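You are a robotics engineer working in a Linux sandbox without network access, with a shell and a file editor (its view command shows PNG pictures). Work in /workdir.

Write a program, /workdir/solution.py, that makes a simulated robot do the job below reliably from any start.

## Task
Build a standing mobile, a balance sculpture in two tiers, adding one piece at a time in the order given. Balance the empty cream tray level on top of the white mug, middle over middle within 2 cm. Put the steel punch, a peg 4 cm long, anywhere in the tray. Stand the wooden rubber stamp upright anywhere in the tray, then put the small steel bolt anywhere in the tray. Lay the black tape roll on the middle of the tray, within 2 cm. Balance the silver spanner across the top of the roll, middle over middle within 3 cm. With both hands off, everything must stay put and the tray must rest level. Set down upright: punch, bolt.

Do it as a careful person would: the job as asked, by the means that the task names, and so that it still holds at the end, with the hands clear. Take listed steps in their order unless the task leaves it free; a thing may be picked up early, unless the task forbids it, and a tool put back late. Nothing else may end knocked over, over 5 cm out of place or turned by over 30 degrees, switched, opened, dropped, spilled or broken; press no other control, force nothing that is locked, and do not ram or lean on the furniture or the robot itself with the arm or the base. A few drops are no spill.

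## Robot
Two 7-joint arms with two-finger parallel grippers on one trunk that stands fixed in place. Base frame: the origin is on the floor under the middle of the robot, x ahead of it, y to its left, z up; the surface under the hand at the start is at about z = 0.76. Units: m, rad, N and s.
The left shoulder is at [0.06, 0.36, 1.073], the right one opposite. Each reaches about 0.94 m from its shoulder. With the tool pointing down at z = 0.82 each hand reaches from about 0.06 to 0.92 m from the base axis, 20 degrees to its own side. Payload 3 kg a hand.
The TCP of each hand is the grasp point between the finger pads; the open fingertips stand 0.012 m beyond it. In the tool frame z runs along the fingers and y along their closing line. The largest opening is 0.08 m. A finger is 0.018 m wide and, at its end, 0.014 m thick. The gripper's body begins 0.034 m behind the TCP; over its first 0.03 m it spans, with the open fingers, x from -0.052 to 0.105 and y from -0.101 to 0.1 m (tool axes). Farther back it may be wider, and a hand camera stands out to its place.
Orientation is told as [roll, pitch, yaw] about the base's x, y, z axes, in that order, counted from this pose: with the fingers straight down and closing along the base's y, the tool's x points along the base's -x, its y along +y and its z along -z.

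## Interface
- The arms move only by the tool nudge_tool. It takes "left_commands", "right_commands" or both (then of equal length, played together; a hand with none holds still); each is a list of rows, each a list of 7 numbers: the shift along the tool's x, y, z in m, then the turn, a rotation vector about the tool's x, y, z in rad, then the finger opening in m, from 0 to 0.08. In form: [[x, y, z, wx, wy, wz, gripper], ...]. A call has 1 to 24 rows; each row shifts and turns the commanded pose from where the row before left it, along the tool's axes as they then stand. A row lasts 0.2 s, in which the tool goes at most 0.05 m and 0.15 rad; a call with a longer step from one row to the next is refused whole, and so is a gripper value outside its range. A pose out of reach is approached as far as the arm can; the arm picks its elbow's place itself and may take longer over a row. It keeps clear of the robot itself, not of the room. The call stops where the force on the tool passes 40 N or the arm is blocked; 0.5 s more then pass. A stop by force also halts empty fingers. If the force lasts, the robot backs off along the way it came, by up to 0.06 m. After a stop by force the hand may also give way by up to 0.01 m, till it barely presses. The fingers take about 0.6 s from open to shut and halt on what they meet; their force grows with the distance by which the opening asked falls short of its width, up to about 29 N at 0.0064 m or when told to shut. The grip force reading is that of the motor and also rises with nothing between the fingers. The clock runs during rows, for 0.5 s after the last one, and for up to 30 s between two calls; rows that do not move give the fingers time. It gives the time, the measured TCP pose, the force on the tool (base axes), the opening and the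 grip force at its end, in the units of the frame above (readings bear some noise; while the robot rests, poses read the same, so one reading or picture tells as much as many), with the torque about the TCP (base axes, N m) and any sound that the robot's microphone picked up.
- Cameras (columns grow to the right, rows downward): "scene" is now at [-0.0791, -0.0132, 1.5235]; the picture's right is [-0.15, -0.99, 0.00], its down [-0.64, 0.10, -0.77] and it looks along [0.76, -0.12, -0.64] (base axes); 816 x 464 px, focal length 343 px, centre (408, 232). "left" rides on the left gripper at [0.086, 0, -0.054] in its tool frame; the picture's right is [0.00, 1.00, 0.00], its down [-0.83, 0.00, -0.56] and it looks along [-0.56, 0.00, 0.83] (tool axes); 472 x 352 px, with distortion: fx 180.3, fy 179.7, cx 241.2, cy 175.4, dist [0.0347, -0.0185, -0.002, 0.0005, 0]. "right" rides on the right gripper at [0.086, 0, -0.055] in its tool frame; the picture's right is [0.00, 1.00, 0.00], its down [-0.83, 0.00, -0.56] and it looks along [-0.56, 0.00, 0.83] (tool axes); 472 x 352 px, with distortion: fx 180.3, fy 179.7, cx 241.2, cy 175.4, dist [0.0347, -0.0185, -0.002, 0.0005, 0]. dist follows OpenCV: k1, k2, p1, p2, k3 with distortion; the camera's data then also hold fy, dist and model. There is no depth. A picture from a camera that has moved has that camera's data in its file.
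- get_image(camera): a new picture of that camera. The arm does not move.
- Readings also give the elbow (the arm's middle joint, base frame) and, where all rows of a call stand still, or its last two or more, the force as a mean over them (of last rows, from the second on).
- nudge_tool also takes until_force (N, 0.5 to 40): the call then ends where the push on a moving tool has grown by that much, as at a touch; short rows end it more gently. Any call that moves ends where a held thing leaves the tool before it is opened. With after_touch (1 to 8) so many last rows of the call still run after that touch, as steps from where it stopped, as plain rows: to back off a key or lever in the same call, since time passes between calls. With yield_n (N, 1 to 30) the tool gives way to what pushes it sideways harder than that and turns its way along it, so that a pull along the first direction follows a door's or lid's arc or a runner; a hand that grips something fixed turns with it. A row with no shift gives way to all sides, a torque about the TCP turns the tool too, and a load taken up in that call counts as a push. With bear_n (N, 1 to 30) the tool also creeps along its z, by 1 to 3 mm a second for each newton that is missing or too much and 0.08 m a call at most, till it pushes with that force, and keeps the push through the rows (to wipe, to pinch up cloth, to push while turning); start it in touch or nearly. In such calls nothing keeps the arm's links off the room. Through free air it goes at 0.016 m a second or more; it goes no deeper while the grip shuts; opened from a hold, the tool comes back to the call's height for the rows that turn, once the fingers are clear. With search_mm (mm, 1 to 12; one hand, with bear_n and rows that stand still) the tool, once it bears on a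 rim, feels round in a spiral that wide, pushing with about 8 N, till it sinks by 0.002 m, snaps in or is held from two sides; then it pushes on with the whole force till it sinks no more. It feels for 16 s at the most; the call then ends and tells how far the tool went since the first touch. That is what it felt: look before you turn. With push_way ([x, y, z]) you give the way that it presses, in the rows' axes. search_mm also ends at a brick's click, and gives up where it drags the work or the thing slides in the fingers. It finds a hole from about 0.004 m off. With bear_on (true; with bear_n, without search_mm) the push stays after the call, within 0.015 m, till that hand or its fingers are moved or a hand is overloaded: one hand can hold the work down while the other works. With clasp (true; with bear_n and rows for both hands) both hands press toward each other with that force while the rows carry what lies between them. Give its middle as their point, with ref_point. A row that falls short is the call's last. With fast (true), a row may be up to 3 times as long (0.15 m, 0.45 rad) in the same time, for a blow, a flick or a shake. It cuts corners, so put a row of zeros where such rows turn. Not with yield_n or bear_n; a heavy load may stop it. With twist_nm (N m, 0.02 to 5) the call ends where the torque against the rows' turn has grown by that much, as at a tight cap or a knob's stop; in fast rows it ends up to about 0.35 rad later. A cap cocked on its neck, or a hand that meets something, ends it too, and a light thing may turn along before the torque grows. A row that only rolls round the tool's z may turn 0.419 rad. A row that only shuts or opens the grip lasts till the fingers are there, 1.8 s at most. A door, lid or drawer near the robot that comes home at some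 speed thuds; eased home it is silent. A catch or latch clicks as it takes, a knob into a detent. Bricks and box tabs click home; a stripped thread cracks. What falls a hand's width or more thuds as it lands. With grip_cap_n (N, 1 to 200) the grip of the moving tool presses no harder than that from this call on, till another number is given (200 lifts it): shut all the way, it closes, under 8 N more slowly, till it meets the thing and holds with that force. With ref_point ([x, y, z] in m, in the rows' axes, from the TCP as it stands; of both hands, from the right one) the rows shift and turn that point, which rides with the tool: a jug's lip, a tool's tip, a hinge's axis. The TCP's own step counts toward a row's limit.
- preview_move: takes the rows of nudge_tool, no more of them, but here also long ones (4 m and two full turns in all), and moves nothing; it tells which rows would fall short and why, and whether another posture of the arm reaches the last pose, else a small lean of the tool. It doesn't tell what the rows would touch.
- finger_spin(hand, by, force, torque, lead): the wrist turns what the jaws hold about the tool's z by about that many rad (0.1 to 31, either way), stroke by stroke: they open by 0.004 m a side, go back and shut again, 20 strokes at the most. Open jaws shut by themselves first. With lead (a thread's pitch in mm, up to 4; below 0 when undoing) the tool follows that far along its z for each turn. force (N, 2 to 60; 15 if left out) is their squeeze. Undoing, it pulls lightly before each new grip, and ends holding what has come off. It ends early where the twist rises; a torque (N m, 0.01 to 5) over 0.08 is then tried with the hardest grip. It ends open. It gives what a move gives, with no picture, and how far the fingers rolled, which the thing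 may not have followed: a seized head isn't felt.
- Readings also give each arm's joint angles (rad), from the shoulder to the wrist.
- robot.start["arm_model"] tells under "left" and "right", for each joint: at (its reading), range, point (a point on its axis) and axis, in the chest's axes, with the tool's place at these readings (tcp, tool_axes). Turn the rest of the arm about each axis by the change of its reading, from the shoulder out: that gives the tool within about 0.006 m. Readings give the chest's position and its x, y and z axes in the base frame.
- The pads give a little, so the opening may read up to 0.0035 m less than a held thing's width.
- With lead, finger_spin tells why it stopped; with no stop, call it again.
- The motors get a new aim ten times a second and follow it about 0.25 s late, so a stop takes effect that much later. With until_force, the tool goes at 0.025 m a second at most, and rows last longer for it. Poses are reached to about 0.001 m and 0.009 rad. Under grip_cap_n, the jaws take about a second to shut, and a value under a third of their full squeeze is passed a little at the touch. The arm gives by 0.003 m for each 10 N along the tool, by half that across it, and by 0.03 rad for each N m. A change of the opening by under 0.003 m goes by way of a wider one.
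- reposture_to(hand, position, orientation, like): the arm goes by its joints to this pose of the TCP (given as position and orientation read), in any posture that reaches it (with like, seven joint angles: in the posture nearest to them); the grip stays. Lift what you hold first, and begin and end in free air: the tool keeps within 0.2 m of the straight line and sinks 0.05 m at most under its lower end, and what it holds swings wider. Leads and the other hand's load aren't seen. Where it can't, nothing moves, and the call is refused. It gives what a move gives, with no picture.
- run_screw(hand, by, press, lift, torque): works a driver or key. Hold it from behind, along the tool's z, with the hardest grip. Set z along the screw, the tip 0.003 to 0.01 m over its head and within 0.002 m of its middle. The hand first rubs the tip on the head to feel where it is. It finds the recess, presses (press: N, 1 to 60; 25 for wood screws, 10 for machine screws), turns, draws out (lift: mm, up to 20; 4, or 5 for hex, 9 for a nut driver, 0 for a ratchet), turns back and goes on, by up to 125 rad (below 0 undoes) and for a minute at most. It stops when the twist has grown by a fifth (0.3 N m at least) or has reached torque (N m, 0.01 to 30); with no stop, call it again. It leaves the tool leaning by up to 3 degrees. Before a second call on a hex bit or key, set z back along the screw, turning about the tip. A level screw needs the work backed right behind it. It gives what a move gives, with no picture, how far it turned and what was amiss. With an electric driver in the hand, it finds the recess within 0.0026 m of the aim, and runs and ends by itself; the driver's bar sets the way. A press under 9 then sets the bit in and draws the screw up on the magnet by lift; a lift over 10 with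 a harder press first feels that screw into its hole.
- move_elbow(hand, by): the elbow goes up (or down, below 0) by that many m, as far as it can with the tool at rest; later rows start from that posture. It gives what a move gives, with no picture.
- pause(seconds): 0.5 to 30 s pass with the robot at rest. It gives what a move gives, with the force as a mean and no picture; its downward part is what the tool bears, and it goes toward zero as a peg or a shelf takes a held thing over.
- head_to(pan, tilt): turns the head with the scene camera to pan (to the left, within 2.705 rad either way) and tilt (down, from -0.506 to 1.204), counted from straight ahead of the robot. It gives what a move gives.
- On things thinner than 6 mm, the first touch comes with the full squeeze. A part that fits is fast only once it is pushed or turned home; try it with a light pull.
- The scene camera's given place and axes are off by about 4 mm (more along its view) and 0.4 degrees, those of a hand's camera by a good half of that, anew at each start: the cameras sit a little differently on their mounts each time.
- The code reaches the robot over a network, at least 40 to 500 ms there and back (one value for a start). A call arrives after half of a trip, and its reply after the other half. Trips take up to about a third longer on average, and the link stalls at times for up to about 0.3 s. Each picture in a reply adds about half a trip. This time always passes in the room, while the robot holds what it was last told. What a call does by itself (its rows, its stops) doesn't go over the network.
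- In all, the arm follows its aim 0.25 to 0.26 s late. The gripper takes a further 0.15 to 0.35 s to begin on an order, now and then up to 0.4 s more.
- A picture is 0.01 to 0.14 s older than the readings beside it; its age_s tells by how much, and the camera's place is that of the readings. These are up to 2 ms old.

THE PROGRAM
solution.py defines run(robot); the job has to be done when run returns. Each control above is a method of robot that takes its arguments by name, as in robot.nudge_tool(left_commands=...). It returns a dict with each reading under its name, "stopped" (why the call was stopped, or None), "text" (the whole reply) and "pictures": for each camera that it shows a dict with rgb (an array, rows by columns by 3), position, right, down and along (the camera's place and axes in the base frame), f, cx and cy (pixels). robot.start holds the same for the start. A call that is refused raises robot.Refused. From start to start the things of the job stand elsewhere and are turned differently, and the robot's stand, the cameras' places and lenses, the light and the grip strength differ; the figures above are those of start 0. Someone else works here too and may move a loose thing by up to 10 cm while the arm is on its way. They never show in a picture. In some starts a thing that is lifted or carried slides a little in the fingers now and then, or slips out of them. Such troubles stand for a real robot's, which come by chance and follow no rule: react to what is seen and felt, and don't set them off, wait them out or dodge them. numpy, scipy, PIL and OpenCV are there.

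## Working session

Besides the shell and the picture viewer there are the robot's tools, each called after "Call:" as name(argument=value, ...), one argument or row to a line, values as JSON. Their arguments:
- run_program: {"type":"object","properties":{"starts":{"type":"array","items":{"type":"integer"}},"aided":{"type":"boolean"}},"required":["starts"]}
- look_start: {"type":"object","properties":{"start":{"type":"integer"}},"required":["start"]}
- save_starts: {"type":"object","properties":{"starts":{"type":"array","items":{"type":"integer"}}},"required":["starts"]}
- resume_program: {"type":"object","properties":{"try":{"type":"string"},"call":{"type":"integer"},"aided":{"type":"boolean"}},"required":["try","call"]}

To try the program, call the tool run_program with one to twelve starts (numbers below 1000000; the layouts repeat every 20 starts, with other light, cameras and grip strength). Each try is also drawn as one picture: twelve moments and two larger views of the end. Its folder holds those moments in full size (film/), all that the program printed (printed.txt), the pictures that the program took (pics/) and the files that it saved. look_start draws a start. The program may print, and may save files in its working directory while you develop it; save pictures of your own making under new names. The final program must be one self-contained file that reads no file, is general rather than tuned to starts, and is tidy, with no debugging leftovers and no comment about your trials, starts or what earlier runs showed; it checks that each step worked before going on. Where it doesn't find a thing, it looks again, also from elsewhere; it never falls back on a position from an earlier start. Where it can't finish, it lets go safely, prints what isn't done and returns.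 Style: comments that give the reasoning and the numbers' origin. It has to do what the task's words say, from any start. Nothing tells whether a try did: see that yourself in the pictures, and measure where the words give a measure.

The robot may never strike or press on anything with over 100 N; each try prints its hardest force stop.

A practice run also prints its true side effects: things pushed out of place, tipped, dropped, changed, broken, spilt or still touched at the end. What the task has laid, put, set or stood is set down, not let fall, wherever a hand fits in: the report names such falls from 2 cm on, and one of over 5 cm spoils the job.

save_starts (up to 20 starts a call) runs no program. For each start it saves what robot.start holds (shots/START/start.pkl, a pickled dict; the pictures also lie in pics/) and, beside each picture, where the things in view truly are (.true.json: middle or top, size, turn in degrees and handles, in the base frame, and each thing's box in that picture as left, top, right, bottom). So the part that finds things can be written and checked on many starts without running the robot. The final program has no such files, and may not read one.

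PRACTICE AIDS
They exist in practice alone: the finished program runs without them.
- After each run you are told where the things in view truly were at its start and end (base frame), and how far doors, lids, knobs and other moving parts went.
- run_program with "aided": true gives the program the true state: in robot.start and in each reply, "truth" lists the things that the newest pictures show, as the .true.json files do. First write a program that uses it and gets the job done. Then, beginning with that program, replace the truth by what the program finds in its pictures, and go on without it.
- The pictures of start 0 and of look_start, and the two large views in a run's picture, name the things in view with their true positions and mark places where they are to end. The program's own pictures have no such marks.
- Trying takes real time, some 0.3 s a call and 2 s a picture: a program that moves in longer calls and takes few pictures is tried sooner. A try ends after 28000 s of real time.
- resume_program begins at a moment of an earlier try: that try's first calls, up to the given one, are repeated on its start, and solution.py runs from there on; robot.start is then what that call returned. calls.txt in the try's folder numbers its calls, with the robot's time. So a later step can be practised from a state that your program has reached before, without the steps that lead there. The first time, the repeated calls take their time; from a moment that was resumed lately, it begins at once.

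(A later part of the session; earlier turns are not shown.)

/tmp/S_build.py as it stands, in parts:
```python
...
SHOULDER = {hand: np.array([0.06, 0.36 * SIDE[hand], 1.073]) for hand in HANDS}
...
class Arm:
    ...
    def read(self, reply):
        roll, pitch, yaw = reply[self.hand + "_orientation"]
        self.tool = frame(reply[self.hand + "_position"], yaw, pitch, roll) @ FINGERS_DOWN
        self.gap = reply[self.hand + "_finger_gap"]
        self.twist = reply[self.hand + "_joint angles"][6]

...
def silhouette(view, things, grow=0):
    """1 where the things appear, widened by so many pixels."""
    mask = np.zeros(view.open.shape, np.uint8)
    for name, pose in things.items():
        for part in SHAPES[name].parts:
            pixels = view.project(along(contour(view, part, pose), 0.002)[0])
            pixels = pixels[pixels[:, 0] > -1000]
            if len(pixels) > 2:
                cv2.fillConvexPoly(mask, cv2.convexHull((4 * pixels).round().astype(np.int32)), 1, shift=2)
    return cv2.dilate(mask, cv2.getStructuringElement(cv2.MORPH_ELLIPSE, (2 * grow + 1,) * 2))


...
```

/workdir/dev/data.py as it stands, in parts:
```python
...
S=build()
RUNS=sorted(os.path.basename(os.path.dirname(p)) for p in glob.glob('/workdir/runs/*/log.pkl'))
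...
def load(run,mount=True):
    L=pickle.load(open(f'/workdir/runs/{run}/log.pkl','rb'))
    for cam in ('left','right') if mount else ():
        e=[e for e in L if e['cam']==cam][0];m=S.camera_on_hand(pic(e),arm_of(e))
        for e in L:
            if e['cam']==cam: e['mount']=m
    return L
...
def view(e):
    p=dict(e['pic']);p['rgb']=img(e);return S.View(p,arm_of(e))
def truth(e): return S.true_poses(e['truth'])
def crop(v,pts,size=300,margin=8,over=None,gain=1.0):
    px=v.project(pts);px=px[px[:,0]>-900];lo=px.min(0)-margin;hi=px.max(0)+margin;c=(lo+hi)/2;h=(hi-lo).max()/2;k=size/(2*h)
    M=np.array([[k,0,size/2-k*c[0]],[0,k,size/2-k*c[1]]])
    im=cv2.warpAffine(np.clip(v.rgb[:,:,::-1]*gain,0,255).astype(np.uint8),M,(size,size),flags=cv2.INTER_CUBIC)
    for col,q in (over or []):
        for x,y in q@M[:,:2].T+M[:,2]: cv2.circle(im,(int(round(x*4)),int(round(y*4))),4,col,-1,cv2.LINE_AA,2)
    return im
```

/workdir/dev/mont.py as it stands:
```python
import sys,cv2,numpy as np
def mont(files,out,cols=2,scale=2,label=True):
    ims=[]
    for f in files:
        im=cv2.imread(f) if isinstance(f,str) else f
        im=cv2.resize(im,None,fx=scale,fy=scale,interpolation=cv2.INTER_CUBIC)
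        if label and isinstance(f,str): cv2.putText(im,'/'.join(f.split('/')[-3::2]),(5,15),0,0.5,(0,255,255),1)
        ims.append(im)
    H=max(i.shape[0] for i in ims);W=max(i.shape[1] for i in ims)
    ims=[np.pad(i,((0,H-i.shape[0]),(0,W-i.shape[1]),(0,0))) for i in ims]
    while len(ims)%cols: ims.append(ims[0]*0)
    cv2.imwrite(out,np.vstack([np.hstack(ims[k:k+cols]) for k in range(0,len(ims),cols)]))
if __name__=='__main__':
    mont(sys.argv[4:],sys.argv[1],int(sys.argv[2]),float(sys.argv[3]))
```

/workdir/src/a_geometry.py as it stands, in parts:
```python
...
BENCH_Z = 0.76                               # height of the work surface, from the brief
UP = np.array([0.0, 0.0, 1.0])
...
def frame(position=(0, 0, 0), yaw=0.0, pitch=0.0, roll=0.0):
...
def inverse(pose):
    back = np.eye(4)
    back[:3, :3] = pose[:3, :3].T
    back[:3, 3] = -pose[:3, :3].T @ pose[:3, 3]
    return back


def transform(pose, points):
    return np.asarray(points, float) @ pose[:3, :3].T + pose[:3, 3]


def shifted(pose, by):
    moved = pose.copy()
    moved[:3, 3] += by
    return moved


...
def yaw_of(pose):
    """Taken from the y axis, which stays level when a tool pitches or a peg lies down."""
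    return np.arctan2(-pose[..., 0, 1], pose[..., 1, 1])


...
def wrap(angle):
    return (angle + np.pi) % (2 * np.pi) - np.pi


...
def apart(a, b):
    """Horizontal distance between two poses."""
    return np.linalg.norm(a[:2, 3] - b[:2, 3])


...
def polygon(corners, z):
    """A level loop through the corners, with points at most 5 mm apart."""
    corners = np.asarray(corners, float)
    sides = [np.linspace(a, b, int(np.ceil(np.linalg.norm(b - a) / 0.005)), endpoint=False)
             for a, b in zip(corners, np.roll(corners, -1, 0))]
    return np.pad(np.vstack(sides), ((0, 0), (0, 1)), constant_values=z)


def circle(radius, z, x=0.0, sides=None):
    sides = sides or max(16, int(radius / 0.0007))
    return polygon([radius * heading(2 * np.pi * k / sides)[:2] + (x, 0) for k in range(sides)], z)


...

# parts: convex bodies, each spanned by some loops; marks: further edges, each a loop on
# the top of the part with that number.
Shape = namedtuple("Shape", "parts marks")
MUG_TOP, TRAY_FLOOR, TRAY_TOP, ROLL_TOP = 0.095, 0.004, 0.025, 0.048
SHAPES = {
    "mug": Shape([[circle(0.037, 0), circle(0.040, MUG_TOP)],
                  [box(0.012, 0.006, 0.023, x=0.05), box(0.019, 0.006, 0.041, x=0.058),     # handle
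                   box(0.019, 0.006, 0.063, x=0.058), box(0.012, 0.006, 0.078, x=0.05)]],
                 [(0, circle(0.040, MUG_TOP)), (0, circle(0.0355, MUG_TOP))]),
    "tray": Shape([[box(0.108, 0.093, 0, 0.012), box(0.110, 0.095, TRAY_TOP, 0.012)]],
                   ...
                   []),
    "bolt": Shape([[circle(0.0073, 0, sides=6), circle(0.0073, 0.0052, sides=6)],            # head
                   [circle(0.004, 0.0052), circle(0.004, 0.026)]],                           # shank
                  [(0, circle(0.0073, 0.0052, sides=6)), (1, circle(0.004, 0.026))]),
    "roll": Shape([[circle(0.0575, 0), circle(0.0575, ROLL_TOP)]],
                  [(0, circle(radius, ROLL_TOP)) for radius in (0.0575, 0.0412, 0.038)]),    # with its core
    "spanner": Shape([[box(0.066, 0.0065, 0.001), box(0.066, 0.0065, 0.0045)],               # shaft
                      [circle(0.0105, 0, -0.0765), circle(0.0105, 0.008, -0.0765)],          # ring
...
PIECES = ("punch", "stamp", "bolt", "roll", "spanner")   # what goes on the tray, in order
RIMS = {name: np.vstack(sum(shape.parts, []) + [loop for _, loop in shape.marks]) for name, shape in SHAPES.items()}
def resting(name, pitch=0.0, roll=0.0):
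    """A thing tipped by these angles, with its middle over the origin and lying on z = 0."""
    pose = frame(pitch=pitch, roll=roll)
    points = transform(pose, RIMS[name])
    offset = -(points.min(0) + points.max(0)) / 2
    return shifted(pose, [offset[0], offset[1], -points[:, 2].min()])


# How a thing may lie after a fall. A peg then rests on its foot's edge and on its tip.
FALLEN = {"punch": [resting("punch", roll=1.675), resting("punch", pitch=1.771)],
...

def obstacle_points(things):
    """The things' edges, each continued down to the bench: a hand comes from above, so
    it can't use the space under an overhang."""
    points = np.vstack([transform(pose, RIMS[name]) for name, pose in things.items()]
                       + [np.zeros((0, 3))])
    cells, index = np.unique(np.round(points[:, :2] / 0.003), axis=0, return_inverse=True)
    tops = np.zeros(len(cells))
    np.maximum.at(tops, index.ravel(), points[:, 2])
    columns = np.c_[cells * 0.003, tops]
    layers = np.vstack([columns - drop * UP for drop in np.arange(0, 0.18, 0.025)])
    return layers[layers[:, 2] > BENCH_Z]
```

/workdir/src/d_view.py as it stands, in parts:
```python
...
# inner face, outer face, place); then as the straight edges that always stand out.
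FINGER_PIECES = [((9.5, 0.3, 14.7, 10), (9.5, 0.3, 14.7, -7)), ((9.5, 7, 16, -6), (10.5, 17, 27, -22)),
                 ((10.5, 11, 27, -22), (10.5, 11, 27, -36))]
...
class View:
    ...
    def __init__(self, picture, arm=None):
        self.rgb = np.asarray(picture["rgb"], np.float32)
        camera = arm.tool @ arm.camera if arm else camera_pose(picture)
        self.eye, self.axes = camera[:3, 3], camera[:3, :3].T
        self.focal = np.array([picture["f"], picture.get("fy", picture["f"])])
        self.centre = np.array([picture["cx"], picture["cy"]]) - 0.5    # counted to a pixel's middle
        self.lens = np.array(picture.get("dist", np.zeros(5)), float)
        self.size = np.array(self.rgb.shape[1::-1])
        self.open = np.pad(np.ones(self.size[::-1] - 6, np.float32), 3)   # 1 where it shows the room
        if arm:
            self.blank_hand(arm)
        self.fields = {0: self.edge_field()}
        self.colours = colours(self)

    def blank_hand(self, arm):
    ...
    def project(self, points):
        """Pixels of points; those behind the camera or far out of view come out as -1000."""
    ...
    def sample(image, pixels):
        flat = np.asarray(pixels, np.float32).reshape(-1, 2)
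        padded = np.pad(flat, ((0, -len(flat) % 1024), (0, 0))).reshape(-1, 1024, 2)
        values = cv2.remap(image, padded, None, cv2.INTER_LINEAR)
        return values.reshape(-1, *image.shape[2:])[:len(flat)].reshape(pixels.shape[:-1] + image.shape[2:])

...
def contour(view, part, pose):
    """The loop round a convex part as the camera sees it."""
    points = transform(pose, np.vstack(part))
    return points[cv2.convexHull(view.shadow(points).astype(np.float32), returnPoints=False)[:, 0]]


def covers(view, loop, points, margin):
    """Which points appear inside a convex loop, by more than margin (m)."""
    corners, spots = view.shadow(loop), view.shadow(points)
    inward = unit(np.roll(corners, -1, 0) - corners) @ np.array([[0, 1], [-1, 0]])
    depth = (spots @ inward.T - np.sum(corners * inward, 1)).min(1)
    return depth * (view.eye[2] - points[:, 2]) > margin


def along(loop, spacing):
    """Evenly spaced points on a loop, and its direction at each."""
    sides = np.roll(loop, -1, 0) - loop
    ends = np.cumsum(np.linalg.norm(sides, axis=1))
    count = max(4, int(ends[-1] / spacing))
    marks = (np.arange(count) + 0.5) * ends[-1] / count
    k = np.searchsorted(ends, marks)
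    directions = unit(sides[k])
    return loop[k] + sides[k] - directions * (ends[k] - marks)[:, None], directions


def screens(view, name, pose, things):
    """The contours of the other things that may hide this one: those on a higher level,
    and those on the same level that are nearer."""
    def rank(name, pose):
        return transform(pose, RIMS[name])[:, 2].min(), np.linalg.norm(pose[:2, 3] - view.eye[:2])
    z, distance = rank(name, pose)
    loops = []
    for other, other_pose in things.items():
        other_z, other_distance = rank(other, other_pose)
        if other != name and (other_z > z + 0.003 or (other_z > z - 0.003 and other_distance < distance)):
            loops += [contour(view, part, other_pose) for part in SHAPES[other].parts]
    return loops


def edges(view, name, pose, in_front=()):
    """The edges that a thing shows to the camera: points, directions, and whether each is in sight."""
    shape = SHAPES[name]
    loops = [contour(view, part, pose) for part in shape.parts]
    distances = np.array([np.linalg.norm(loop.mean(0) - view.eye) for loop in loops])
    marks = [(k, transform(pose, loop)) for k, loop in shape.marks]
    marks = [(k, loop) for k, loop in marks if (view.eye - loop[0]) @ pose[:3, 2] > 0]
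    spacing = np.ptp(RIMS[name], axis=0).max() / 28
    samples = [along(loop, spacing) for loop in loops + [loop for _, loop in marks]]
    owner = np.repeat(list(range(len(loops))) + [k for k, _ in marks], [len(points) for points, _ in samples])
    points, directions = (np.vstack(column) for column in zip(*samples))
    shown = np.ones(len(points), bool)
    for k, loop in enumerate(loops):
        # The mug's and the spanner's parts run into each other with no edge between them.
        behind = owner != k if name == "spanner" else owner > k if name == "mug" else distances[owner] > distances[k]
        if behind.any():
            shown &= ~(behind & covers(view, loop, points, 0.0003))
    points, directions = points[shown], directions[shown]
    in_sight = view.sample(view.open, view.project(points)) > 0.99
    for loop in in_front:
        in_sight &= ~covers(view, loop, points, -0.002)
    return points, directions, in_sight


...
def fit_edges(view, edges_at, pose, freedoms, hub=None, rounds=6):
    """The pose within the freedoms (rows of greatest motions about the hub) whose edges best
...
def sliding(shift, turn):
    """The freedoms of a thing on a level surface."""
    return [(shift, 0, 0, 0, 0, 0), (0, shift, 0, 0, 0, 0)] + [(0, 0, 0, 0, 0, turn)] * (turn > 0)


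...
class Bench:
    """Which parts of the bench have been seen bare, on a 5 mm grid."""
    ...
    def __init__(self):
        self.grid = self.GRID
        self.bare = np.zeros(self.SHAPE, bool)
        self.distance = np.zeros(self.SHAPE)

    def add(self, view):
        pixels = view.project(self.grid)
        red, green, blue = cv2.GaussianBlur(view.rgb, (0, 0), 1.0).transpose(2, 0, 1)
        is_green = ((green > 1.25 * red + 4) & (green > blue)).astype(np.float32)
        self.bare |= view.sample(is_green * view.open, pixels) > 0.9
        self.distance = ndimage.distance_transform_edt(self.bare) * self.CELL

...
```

View /workdir/view/m.png

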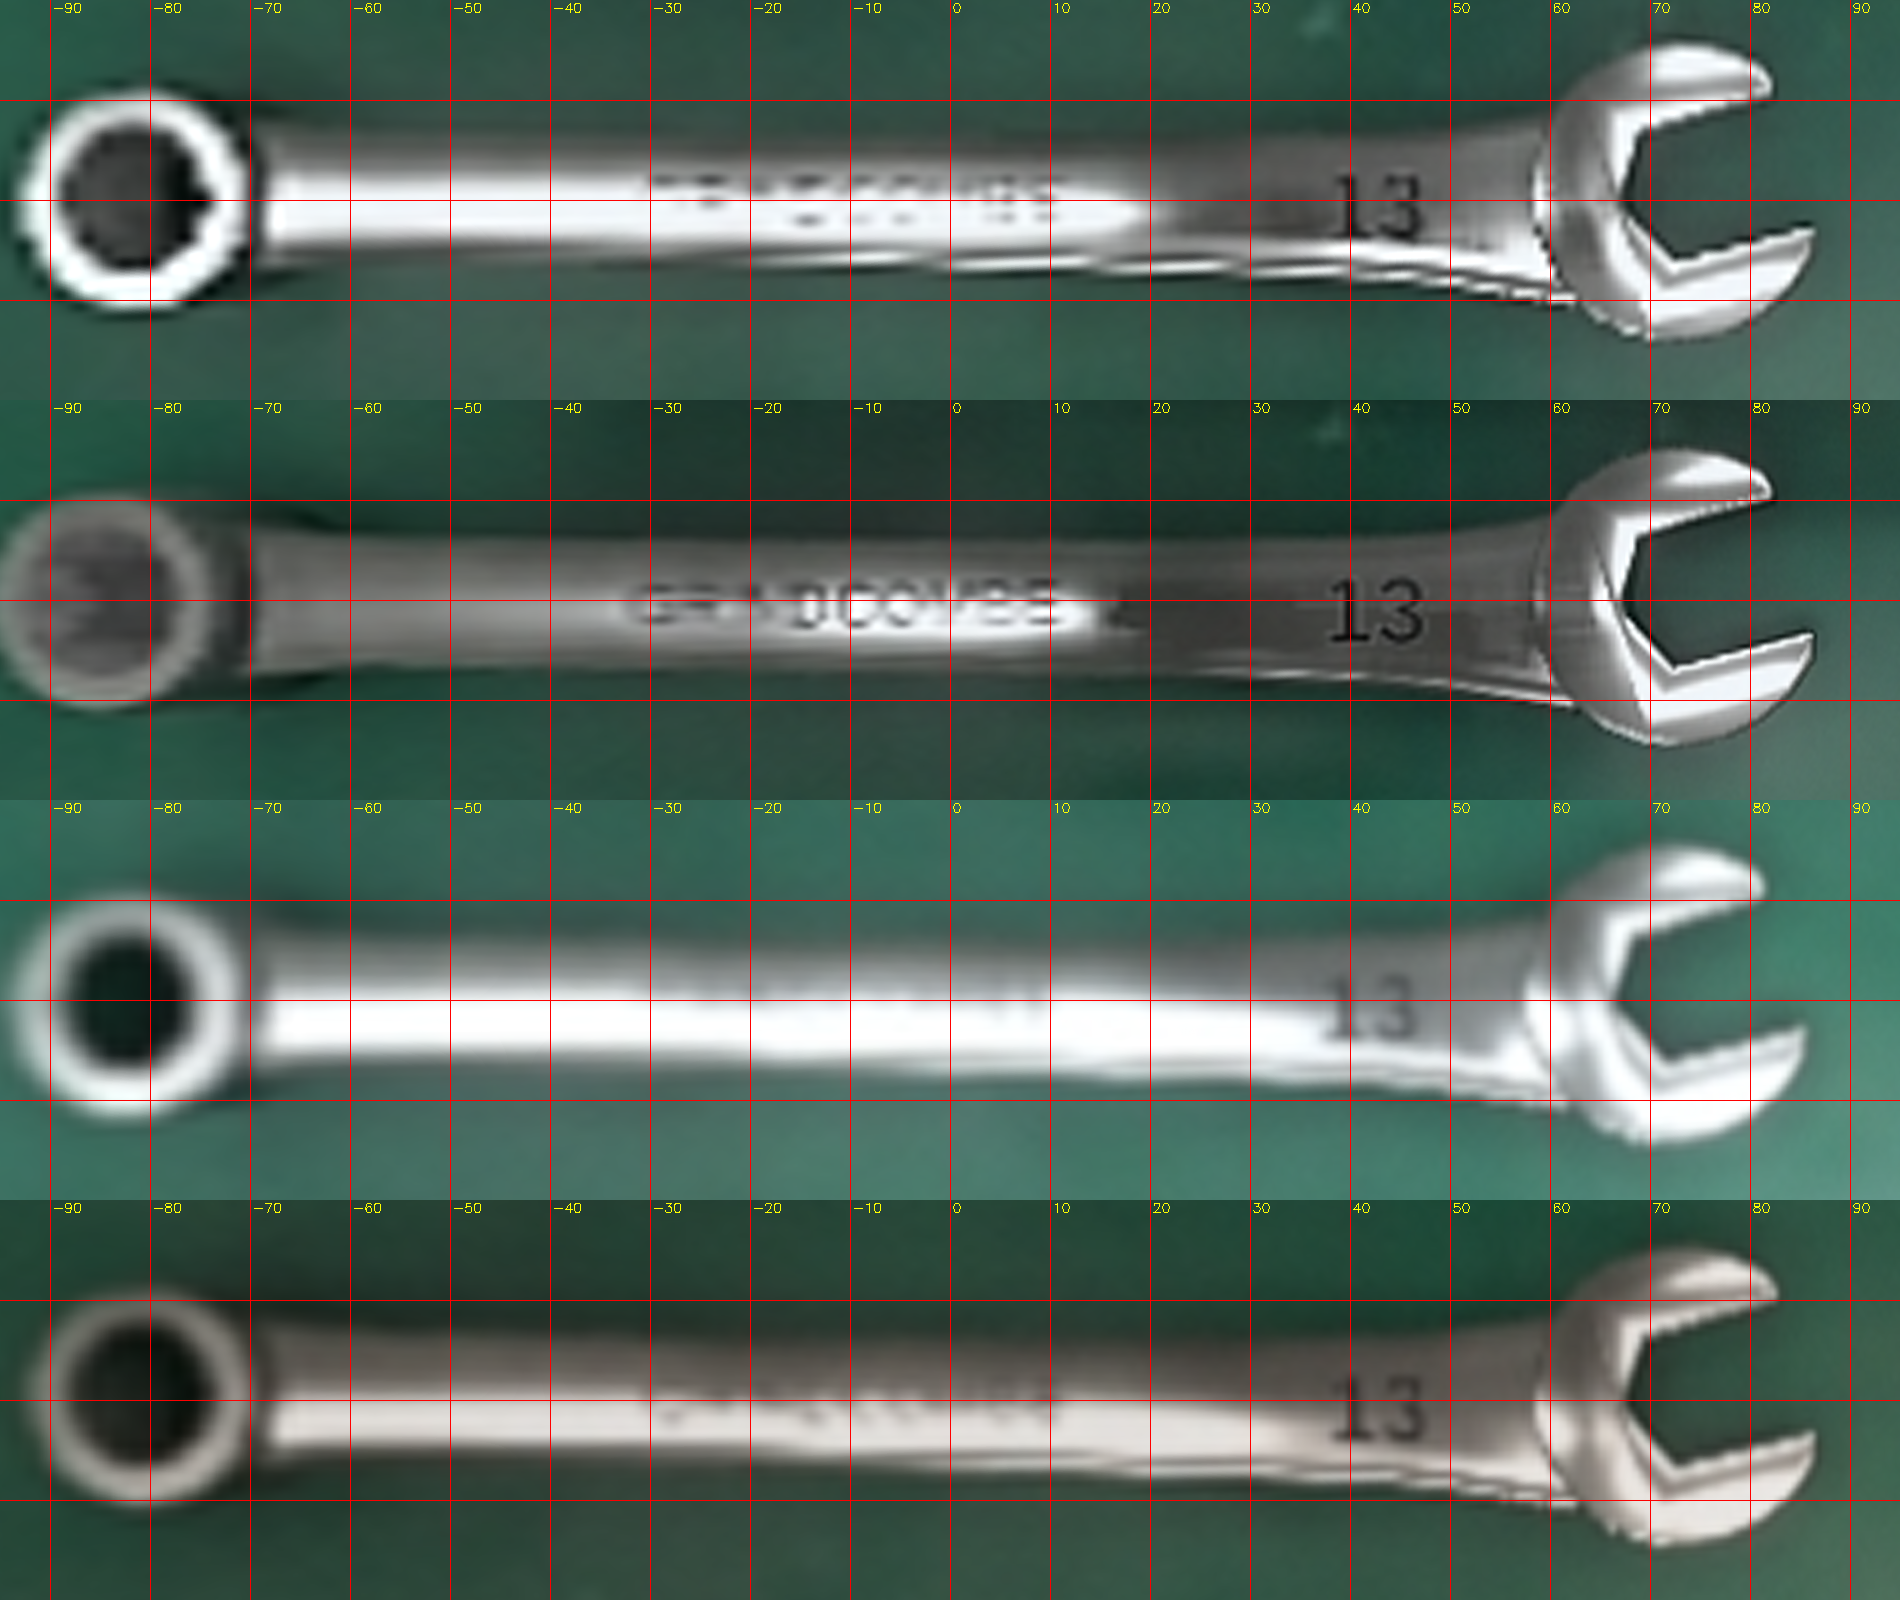

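```bash
cd /workdir; python - <<'EOF'
s=open('src/a_geometry.py').read()
old=s[s.index('    "bolt": Shape('):s.index('    "roll": Shape(')]
s=s.replace(old,'''    "bolt": Shape([[circle(0.0076, 0, sides=6), circle(0.0076, 0.0052, sides=6)],            # head
                   [circle(0.004, 0.0052), circle(0.004, 0.026)]],                           # shank
                  [(1, circle(0.004, 0.026))]),
''')
old=s[s.index('    "spanner": Shape('):s.index('PIECES = ')]
s=s.replace(old,'''    "spanner": Shape([[circle(0.0105, 0, -0.0765), circle(0.0105, 0.0084, -0.0765)],         # ring
                      plate(3, (-68, 6.5), (-68, -6.5), (41, -6.7), (41, 6.7)),              # shaft
                      plate(3, (39, 6.6), (39, -6.6), (64, -10), (68, -4), (66, 8.3)),       # its flare
                      plate(5, (59, 5.5), (82, 11), (78, 14.5), (72, 15.3), (64, 12.5)),     # jaws
                      plate(5, (60, -9), (70, -14), (78, -12.5), (83, -9), (86, -3.3))],
                     [(0, circle(0.007, 0.0084, -0.0765))]),
}
''')
s=s.replace('''# parts: convex''','''def plate(thickness, *corners):
    """A flat part of the spanner, given in mm; its middle plane is 4.2 mm up."""
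    return [polygon(np.divide(corners, 1000), 0.0042 + side * thickness / 2000) for side in (-1, 1)]


# parts: convex''')
old=s[s.index('# How a thing may lie'):s.index('def obstacle_points')]
s=s.replace(old,'''# How a thing may rest: as it should, or as after a fall. A fallen peg lies on its foot's
# edge and its tip; the spanner may stand on either edge or lie on its other face.
RESTS = {name: [np.eye(4)] for name in SHAPES}
RESTS["punch"] += [resting("punch", roll=1.675), resting("punch", pitch=1.771)]
RESTS["stamp"] += [resting("stamp", roll=np.pi / 2), resting("stamp", pitch=1.89)]
RESTS["bolt"] += [resting("bolt", roll=1.68)]
RESTS["spanner"] += [resting("spanner", roll=roll) for roll in (np.pi, np.pi / 2, -np.pi / 2)]


def rest_of(name, pose):
    return max(RESTS[name], key=lambda rest: rest[2, :3] @ pose[2, :3])


def fallen(pose):
    return abs(pose[2, 2]) < 0.7


def extent(name, pose):
    """The heights of a thing's lowest and highest points."""
    heights = transform(pose, RIMS[name])[:, 2]
    return heights.min(), heights.max()


def middle(name, pose):
    """The point under a thing's middle, on what carries it."""
    place = transform(pose, RIMS[name][:, 2].max() / 2 * UP)
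    return np.array([place[0], place[1], extent(name, pose)[0]])


''')
open('src/a_geometry.py','w').write(s)

s=open('src/d_view.py').read()
old=s[s.index('def screens'):s.index('def edges')]
s=s.replace(old,'''def screen(view, name, pose, things):
    """A test for which points of a thing are hidden by the others: by those on a higher
    level, by nearer ones on the same level, and by the walls of the tray that it is in."""
    def rank(name, pose):
        return extent(name, pose)[0], np.linalg.norm(pose[:2, 3] - view.eye[:2])
    z, distance = rank(name, pose)
    loops, window = [], None
    for other, other_pose in things.items():
        other_z, other_distance = rank(other, other_pose)
        if other != name and (other_z > z + 0.003 or (other_z > z - 0.003 and other_distance < distance)):
            loops += [contour(view, part, other_pose) for part in SHAPES[other].parts]
    if name != "tray" and "tray" in things and in_tray(things["tray"], middle(name, pose)):
        window = contour(view, [SHAPES["tray"].marks[0][1]], things["tray"])

    def hidden(points):
        result = np.zeros(len(points), bool)
        for loop in loops:
            result |= covers(view, loop, points, -0.002)
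        if window is not None:
            result |= (points[:, 2] < window[0, 2]) & ~covers(view, window, points, -0.003)
        return result
    return hidden


''')
s=s.replace('def edges(view, name, pose, in_front=()):','def edges(view, name, pose, hidden=None):')
s=s.replace('''    for loop in in_front:
        in_sight &= ~covers(view, loop, points, -0.002)
    return points, directions, in_sight''','''    return points, directions, in_sight & ~hidden(points) if hidden else in_sight''')
s=s.replace('count = max(4, int(ends[-1] / spacing))','count = max(14, int(ends[-1] / spacing))')
s=s.replace('''        self.grid = self.GRID
''','').replace('view.project(self.grid)','view.project(self.GRID)')
s=s.replace('''        if arm:
            self.blank_hand(arm)
''','''        self.on_hand = arm is not None
        if arm:
            self.blank_hand(arm)
''')
open('src/d_view.py','w').write(s)
s=open('src/a_geometry.py').read()
s=s.replace('''def obstacle_points''','''def in_tray(tray, points):
    """Which points are inside the tray's walls, or above there."""
    local = transform(inverse(tray), points)
    return (np.abs(local[..., 0]) < 0.106) & (np.abs(local[..., 1]) < 0.091) & (local[..., 2] > 0.001)


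def obstacle_points''')
open('src/a_geometry.py','w').write(s)
EOF
cat > src/d2_find.py <<'EOF'
# --------------------------------------------------------------------------------------
# Finding a thing: its colour gives places to try, its edges decide.
# --------------------------------------------------------------------------------------

# colour: the map in which it makes a blob; size: that blob's radius; period: the turn after
# which it looks the same (0 if round); least: the edge score from which a fit counts, set
# between what the thing itself and what other things score; share: the least part of its
# outline that has its colour (polished steel mirrors the bench, the roll is mostly black).
Look = namedtuple("Look", "colour size period least share")
LOOKS = {"tray": Look("pale", 0.070, np.pi, 0.55, 0.75), "mug": Look("pale", 0.035, 2 * np.pi, 0.50, 0.7),
         "roll": Look("wood", 0.035, 0, 0.45, 0.0), "stamp": Look("wood", 0.018, np.pi, 0.40, 0.4),
         "spanner": Look("pale", 0.040, 2 * np.pi, 0.38, 0.3), "punch": Look("pale", 0.010, np.pi, 0.32, 0.05),
         "bolt": Look("pale", 0.007, np.pi / 3, 0.27, 0.05)}
STEEL = ("spanner", "punch", "bolt")


def ramp(values, low, high):
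    return np.clip((values - low) / (high - low), 0, 1)


def colours(view):
    """How much each pixel looks like the green bench, like wood or card, or pale. Ratios
    make this independent of the light."""
    red, green, blue = cv2.GaussianBlur(view.rgb, (0, 0), 0.7).transpose(2, 0, 1)
    bench = ramp((green - red) / (green + red + 20), 0.06, 0.14) * ramp(green / (blue + 1), 0.85, 1.0)
    wood = ramp((red - blue) / (red + blue + 20), 0.10, 0.18) * (red > green)
    level = np.median(green[bench > 0.9]) if np.any(bench > 0.9) else 100
    pale = (1 - bench) * (1 - wood) * ramp(green / level, 0.4, 0.8)
    return {name: (values * view.open).astype(np.float32) for name, values in dict(bench=bench, wood=wood, pale=pale).items()}


def silhouette(view, things, grow=0):
    """1 where the things appear, widened by so many pixels."""
    mask = np.zeros(view.open.shape, np.uint8)
    for name, pose in things.items():
        for part in SHAPES[name].parts:
            pixels = view.project(along(contour(view, part, pose), 0.002)[0])
            pixels = pixels[pixels[:, 0] > -1000]
            if len(pixels) > 2:
                cv2.fillConvexPoly(mask, cv2.convexHull((4 * pixels).round().astype(np.int32)), 1, shift=2)
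    return cv2.dilate(mask, cv2.getStructuringElement(cv2.MORPH_ELLIPSE, (2 * grow + 1,) * 2))


def without(things, *names):
    return {name: pose for name, pose in things.items() if name not in names}


def colouring(view, name, pose, things):
    """The share of each colour inside a thing's outline, and of bench in a band round it."""
    per_mm = 0.001 * view.focal[0] / max((pose[:3, 3] - view.eye) @ view.axes[2], 0.02)
    body = silhouette(view, {name: pose})
    distance = cv2.distanceTransform(1 - body, cv2.DIST_L2, 3)
    free = (view.open > 0) & (silhouette(view, without(things, name), 2) == 0)
    inside, band = free & (body > 0), free & (distance > 1.2 + per_mm) & (distance < 2.5 + 8 * per_mm)
    shares = {colour: values[inside].sum() / max(inside.sum(), 1) for colour, values in view.colours.items()}
    return shares, view.colours["bench"][band].sum() / max(band.sum(), 1)


def fit_thing(view, name, pose, things, shift, turn=0.12, rounds=6):
    """The best fit of a thing that may have slid and turned so far on its level."""
    hidden = screen(view, name, pose, things)
    return fit_edges(view, lambda pose: edges(view, name, pose, hidden), pose,
                     sliding(shift, turn if LOOKS[name].period else 0), middle(name, pose), rounds)


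def merit(fit):
    """A fit's score, less where little of the thing is in sight: few edges fit anywhere."""
    return fit.score * min(fit.seen / 0.6, 1)


def fit_at(view, name, spot, things, shift, rests):
    """The best fit of a thing near a spot, however it is turned, in any of these postures."""
    fits = []
    for rest in rests:
        period = 2 * np.pi if fallen(rest) else LOOKS[name].period
        count = max(int(np.ceil(period / 0.45)), 1)
        rough = [fit_thing(view, name, frame(spot, yaw) @ rest, things, shift, period / count / 2, 2)
                 for yaw in np.linspace(0, period, count, endpoint=False)]
        fits += [fit_thing(view, name, fit.pose, things, shift / 4) for fit in sorted(rough, key=merit)[-2:]]
    return max(fits, key=merit)


def seeds(view, name, things, region, count=5):
    """Places on the bench at which the picture has a blob of the thing's colour and size."""
    look, unknown = LOOKS[name], 1 - silhouette(view, without(things, name), 2)
    pixels = view.project(Bench.GRID + RIMS[name][:, 2].max() / 2 * UP)
    plan = view.sample(view.colours[look.colour] * unknown, pixels)
    if name in STEEL:       # small and slim: where the bench is mostly covered, it is something else
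        clutter = view.sample((view.open - view.colours["bench"] - view.colours["wood"]) * unknown, pixels)
        plan *= ramp(cv2.GaussianBlur(clutter, (0, 0), 0.02 / Bench.CELL), 0.55, 0.3)
    sigma = 0.7 * look.size / Bench.CELL
    blob = cv2.GaussianBlur(plan, (0, 0), sigma) - cv2.GaussianBlur(plan, (0, 0), 2.5 * sigma)
    peaks = (blob == ndimage.maximum_filter(blob, 2 * int(sigma) + 3)) & region & (blob > 0.01)
    return list(Bench.GRID[peaks][np.argsort(-blob[peaks])[:count]])


def seeds_in_tray(view, name, things, count=3):
    """Places on the tray's floor at which the picture has something darker than the floor."""
    tray = things["tray"]
    cells = np.dstack([*np.meshgrid(np.linspace(-0.1, 0.1, 101), np.linspace(-0.085, 0.085, 86)), np.full((86, 101), TRAY_FLOOR)])
    floor = transform(tray, cells)
    pixels = view.project(floor + 0.004 * UP)
    pieces = {other: things[other] for other in PIECES if other in things and other != name}
    free = view.sample(view.open * (1 - silhouette(view, pieces, 2)), pixels) > 0.9
    if not free.any():
        return []
    blue = view.sample(view.rgb, pixels)[..., 2]
    dark = free * ramp(blue / np.median(blue[free]), 0.8, 0.5)
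    blob = cv2.GaussianBlur(dark, (0, 0), 350 * LOOKS[name].size)
    peaks = (blob == ndimage.maximum_filter(blob, 11)) & (blob > 0.02)
    return list(floor[peaks][np.argsort(-blob[peaks])[:count]])


def plausible(view, name, fit, things):
    """Whether a fit is good enough, and has the right colours, to be the thing."""
    look = LOOKS[name]
    if merit(fit) < look.least * (1 if view.on_hand else 0.8):      # the head's picture is coarser
        return False
    if extent(name, fit.pose)[0] > BENCH_Z + 0.002:     # the colours are for things on the bench
        return True
    inside, bench_around = colouring(view, name, fit.pose, things)
    return inside[look.colour] >= look.share and (name not in STEEL or bench_around > 0.5)


def search(view, name, things, region, rests):
    """The plausible fits of a thing in a picture."""
    spots = seeds(view, name, things, region)
    if len(rests) > 1 and "tray" in things:
        spots += seeds_in_tray(view, name, things)
    shift = {"tray": 0.04, "roll": 0.055}.get(name, max(LOOKS[name].size, 0.014))   # how far off a seed may be
    fits = [fit_at(view, name, spot, things, shift, rests) for spot in spots]
    return [fit for fit in fits if plausible(view, name, fit, things)]


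def fit_held(view, name, pose, tool):
    """Where a thing hangs in the fingers, given where it should. It may have slid down or
    swung; that is believed only if it fits clearly better, as the hand shades the thing."""
    across = tool[:3, 1]

    def fit(sunk, sink, swing):
        freedoms = [(0, 0, sink, 0, 0, 0), (0, 0, 0, *swing * across), (0, 0, 0, *0.6 * swing * np.cross(across, UP)),
                    (0, 0, 0, 0, 0, 0.1)]
        return fit_edges(view, lambda pose: edges(view, name, pose), shifted(pose, -sunk * UP), freedoms, tool[:3, 3])
    slid = max((fit(sunk, 0.005, 0.15) for sunk in (0.004, 0.013, 0.022)), key=lambda fit: fit.score)
    return slid.pose if slid.score > fit(0, 0.002, 0.04).score + 0.14 else pose
EOF
cd dev; cat > det.py <<'EOF'
from data import *
from scipy import ndimage
import time
rows=[]
for run in RUNS[int(sys.argv[1])::2]:
    L=load(run);T={}
    for e in L[:8]: T.update({n:p for n,(p,t) in truth(e).items()})
    b=S.Bench()
    for e in L[:8]: b.add(view(e))
    G=S.Bench.GRID;reach=np.min([np.linalg.norm((G-S.SHOULDER[h])[...,:2],axis=2) for h in S.HANDS],0)<0.95
    hull=np.zeros(b.SHAPE,np.uint8);lab,k=ndimage.label(b.bare);big=np.argmax(np.bincount(lab[lab>0]))
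    cv2.fillConvexPoly(hull,cv2.convexHull(np.argwhere(lab==big)[:,::-1].astype(np.int32)),1);region=reach&(hull>0)
    V=[view(e) for e in L[3:8]];order=list(S.LOOKS);line=run[4:]
    for n in order:
        O={m:T[m] for m in order[:order.index(n)]};t0=time.process_time()
        F=sorted([(S.merit(f),S.apart(f.pose,T[n]),v.on_hand,f) for v in V for f in S.search(v,n,O,region,[np.eye(4)])],key=lambda x:-x[0])
        good=[x for x in F if x[1]<0.02];bad=[x for x in F if x[1]>=0.02]
        line+=' | %s %d %.2f'%(n[:3],len(good),good[0][0] if good else 0)
        if good and good[0][1]>0.006: line+=' e%d%s'%(good[0][1]*1e3,'' if good[0][2] else 's')
        if good and abs(S.wrap((S.yaw_of(good[0][3].pose)-S.yaw_of(T[n]))*2*np.pi/(S.LOOKS[n].period or 1e9)))>1 and n!='bolt': line+=' YAW'
        if bad: line+=' F%d %.2f%s'%(len(bad),bad[0][0],''.join('='+m[:3] for m in T if S.apart(T[m],bad[0][3].pose)<0.03))+(' !!' if F[0] is bad[0] else '')
    print(line,flush=True)
EOF
export OMP_NUM_THREADS=1; time (python det.py 0 & python det.py 1; wait)
```

```text
start1 | tra 4 0.78 | mug 5 0.74 | rol 4 0.75 | sta 5 0.67 | spa 4 0.73 | pun 3 0.53 F1 0.33 | bol 6 0.43
start0 | tra 3 0.69 | mug 3 0.74 | rol 3 0.75 | sta 3 0.66 | spa 4 0.70 | pun 3 0.56 F1 0.37=bol | bol 4 0.49 F3 0.32
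start16 | tra 1 0.49 e8s | mug 1 0.55 | rol 2 0.71 | sta 4 0.67 | spa 4 0.68 | pun 5 0.57 F1 0.26 | bol 5 0.57 F2 0.22
start10 | tra 3 0.66 e6s | mug 5 0.74 | rol 4 0.76 | sta 3 0.64 | spa 7 0.68 | pun 5 0.56 F1 0.37=bol | bol 3 0.55 F1 0.31
start8 | tra 2 0.75 | mug 4 0.77 | rol 4 0.77 | sta 3 0.63 e14s F1 0.35 | spa 3 0.73 | pun 4 0.62 F2 0.38 | bol 3 0.37 F4 0.38 !!
start7 | tra 3 0.81 | mug 3 0.81 YAW | rol 3 0.55 e15s | sta 4 0.65 | spa 5 0.71 | pun 4 0.61 F4 0.42 | bol 3 0.43 F3 0.41
start23 | tra 4 0.78 | mug 3 0.79 | rol 4 0.76 | sta 5 0.68 F1 0.32 | spa 6 0.68 | pun 3 0.58 F1 0.36=bol | bol 4 0.56 F2 0.34
start22 | tra 4 0.82 | mug 3 0.77 | rol 4 0.74 | sta 4 0.69 | spa 5 0.69 F1 0.32 | pun 5 0.61 F5 0.40 | bol 4 0.61 F3 0.38
start25 | tra 3 0.69 | mug 3 0.74 | rol 4 0.75 | sta 5 0.67 | spa 6 0.73 | pun 5 0.59 F4 0.37 | bol 3 0.43 F3 0.37
start24 | tra 4 0.82 | mug 4 0.78 | rol 4 0.74 | sta 2 0.56 | spa 5 0.76 | pun 4 0.59 F2 0.38=bol | bol 2 0.53 F3 0.40
start27 | tra 3 0.72 | mug 3 0.76 YAW | rol 3 0.54 e14s | sta 4 0.66 | spa 4 0.71 | pun 4 0.61 F4 0.46 | bol 3 0.42 F2 0.43 !!
start26 | tra 3 0.70 | mug 4 0.76 | rol 4 0.76 | sta 4 0.70 | spa 6 0.71 | pun 5 0.59 F6 0.38 | bol 2 0.51 F3 0.40
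start31 | tra 3 0.73 | mug 4 0.79 | rol 3 0.73 | sta 5 0.62 | spa 4 0.65 | pun 3 0.61 F4 0.38 | bol 5 0.57 F5 0.39
start29 | tra 3 0.79 | mug 3 0.79 | rol 4 0.74 | sta 4 0.64 | spa 6 0.71 F1 0.34 | pun 4 0.54 F2 0.34 | bol 4 0.47 F4 0.35
start33 | tra 4 0.76 | mug 4 0.81 | rol 4 0.73 | sta 5 0.66 | spa 4 0.66 | pun 4 0.58 F2 0.37 | bol 4 0.43 F3 0.39
start32 | tra 3 0.67 e7 | mug 3 0.78 | rol 3 0.72 | sta 3 0.60 | spa 4 0.69 | pun 3 0.55 F4 0.36=bol | bol 3 0.55 F2 0.29
start35 | tra 3 0.76 | mug 6 0.76 | rol 4 0.73 | sta 3 0.67 | spa 4 0.71 | pun 3 0.56 | bol 4 0.47 F5 0.37
start34 | tra 2 0.80 | mug 3 0.75 YAW | rol 4 0.75 | sta 3 0.58 | spa 5 0.72 | pun 4 0.61 | bol 2 0.42 F2 0.31
real	3m29.375s
user	6m42.038s
sys	0m1.698s
```

```bash
cd /workdir/dev; cat > t.py <<'EOF'
from data import *
from scipy import ndimage
ims=[]
for run in ('005_start8','005_start7','006_start27','006_start24','006_start26'):
    L=load(run);T={}
    for e in L[:8]: T.update({n:p for n,(p,t) in truth(e).items()})
    b=S.Bench()
    for e in L[:8]: b.add(view(e))
    G=S.Bench.GRID;reach=np.min([np.linalg.norm((G-S.SHOULDER[h])[...,:2],axis=2) for h in S.HANDS],0)<0.95
    hull=np.zeros(b.SHAPE,np.uint8);lab,k=ndimage.label(b.bare);big=np.argmax(np.bincount(lab[lab>0]))
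    cv2.fillConvexPoly(hull,cv2.convexHull(np.argwhere(lab==big)[:,::-1].astype(np.int32)),1);region=reach&(hull>0)
    V=[view(e) for e in L[3:8]];order=list(S.LOOKS)
    for n in ('bolt',):
        O={m:T[m] for m in order[:order.index(n)]}
        F=sorted([(S.merit(f),S.apart(f.pose,T[n]),v,f) for v in V for f in S.search(v,n,O,region,[np.eye(4)])],key=lambda x:-x[0])
        for m,d,v,f in F[:6]:
            im=crop(v,S.transform(f.pose,S.RIMS[n]),220,18,gain=1.2);cv2.putText(im,'%s %.2f (%.2f %.2f) %.2f'%('T' if d<0.02 else 'F',m,*f.pose[:2,3],np.linalg.norm(v.eye-f.pose[:3,3])),(3,12),0,0.45,(0,255,255),1);ims.append(im)
        ims+=[im*0]*(-len(ims)%6)
mont(ims,'/workdir/view/m.png',6,1)
EOF
python t.py
```

```text
(no output)
```

View /workdir/view/m.png

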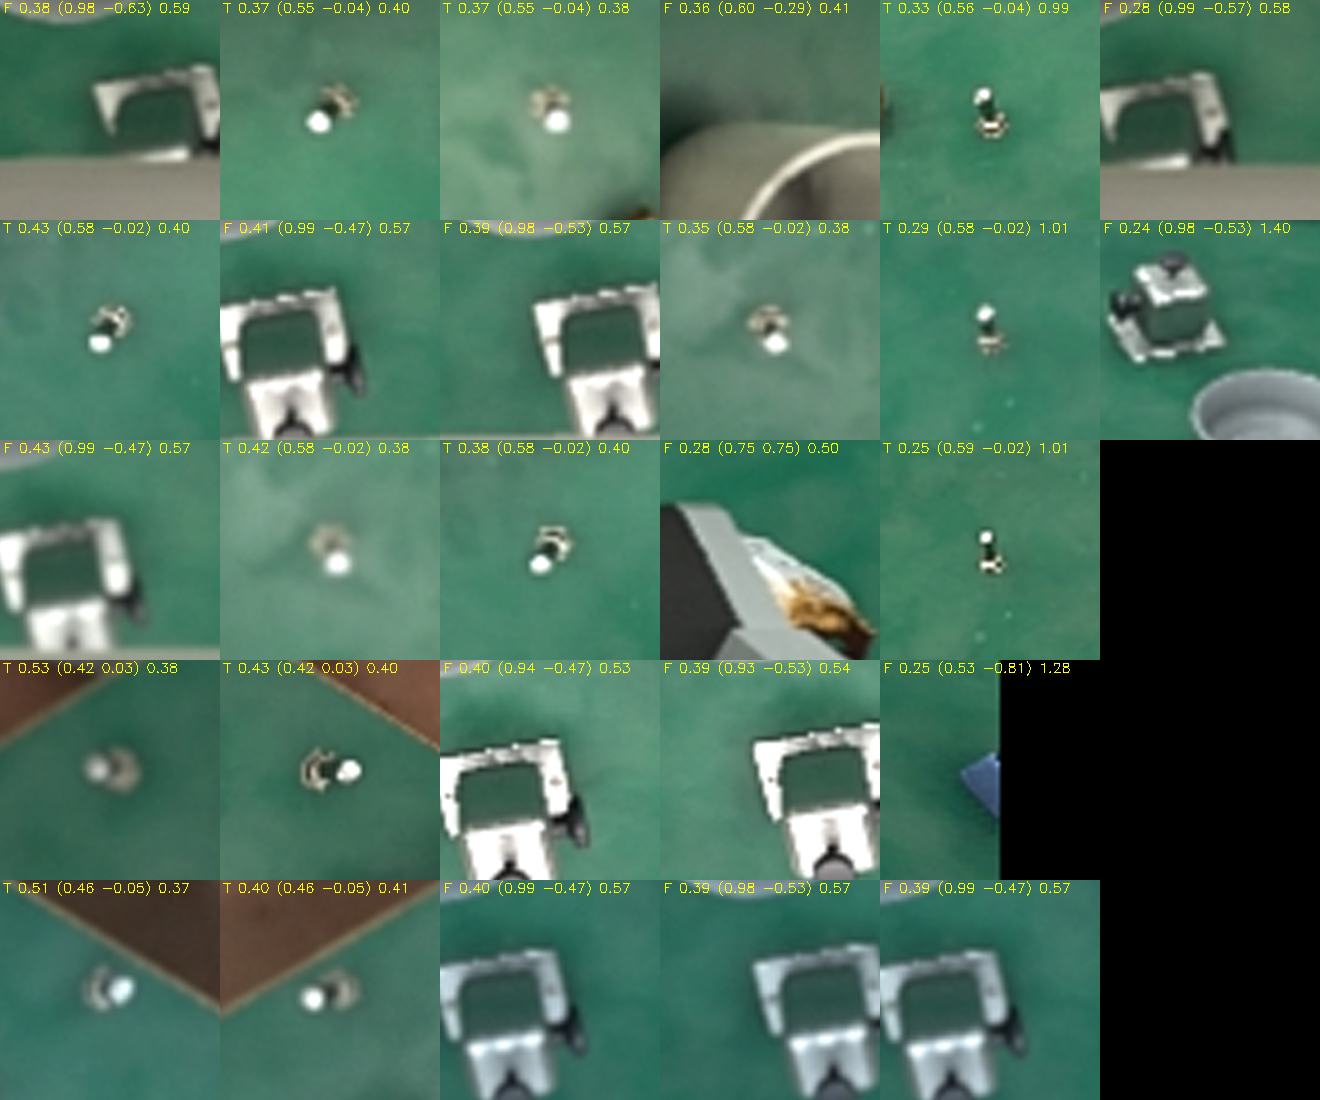

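```bash
cd /workdir/dev; cat > t.py <<'EOF'
from data import *
ims=[]
for run in RUNS:
    L=load(run,False);T={}
    for e in L:
        T.update({n:p for n,(p,t) in truth(e).items()})
        if e['tag']=='over tray' and e['cam']=='scene':
            v=view(e);ft=S.fit_thing(v,'tray',T['tray'],T,0.025,0.06);T2=dict(T,tray=ft.pose);fm=S.fit_thing(v,'mug',T['mug'],T2,0.025,0.06)
            d=(fm.pose-T['mug']-ft.pose+T['tray'])[:2,3]*1e3
            im=crop(v,np.vstack([S.transform(T[n],S.RIMS[n]) for n in('tray','mug')]),300,25,[((0,0,255),v.project(S.edges(v,n,f.pose,S.screen(v,n,f.pose,T2))[0][S.edges(v,n,f.pose,S.screen(v,n,f.pose,T2))[2]])) for n,f in(('tray',ft),('mug',fm))])
            cv2.putText(im,'t %.2f m %.2f/%.2f d %.0f %.0f'%(ft.score,fm.score,fm.seen,*d),(3,14),0,0.5,(0,255,255),1);ims.append(im);break
mont(ims,'/workdir/view/m.png',6,1)
EOF
python t.py
```

```text
(no output)
```

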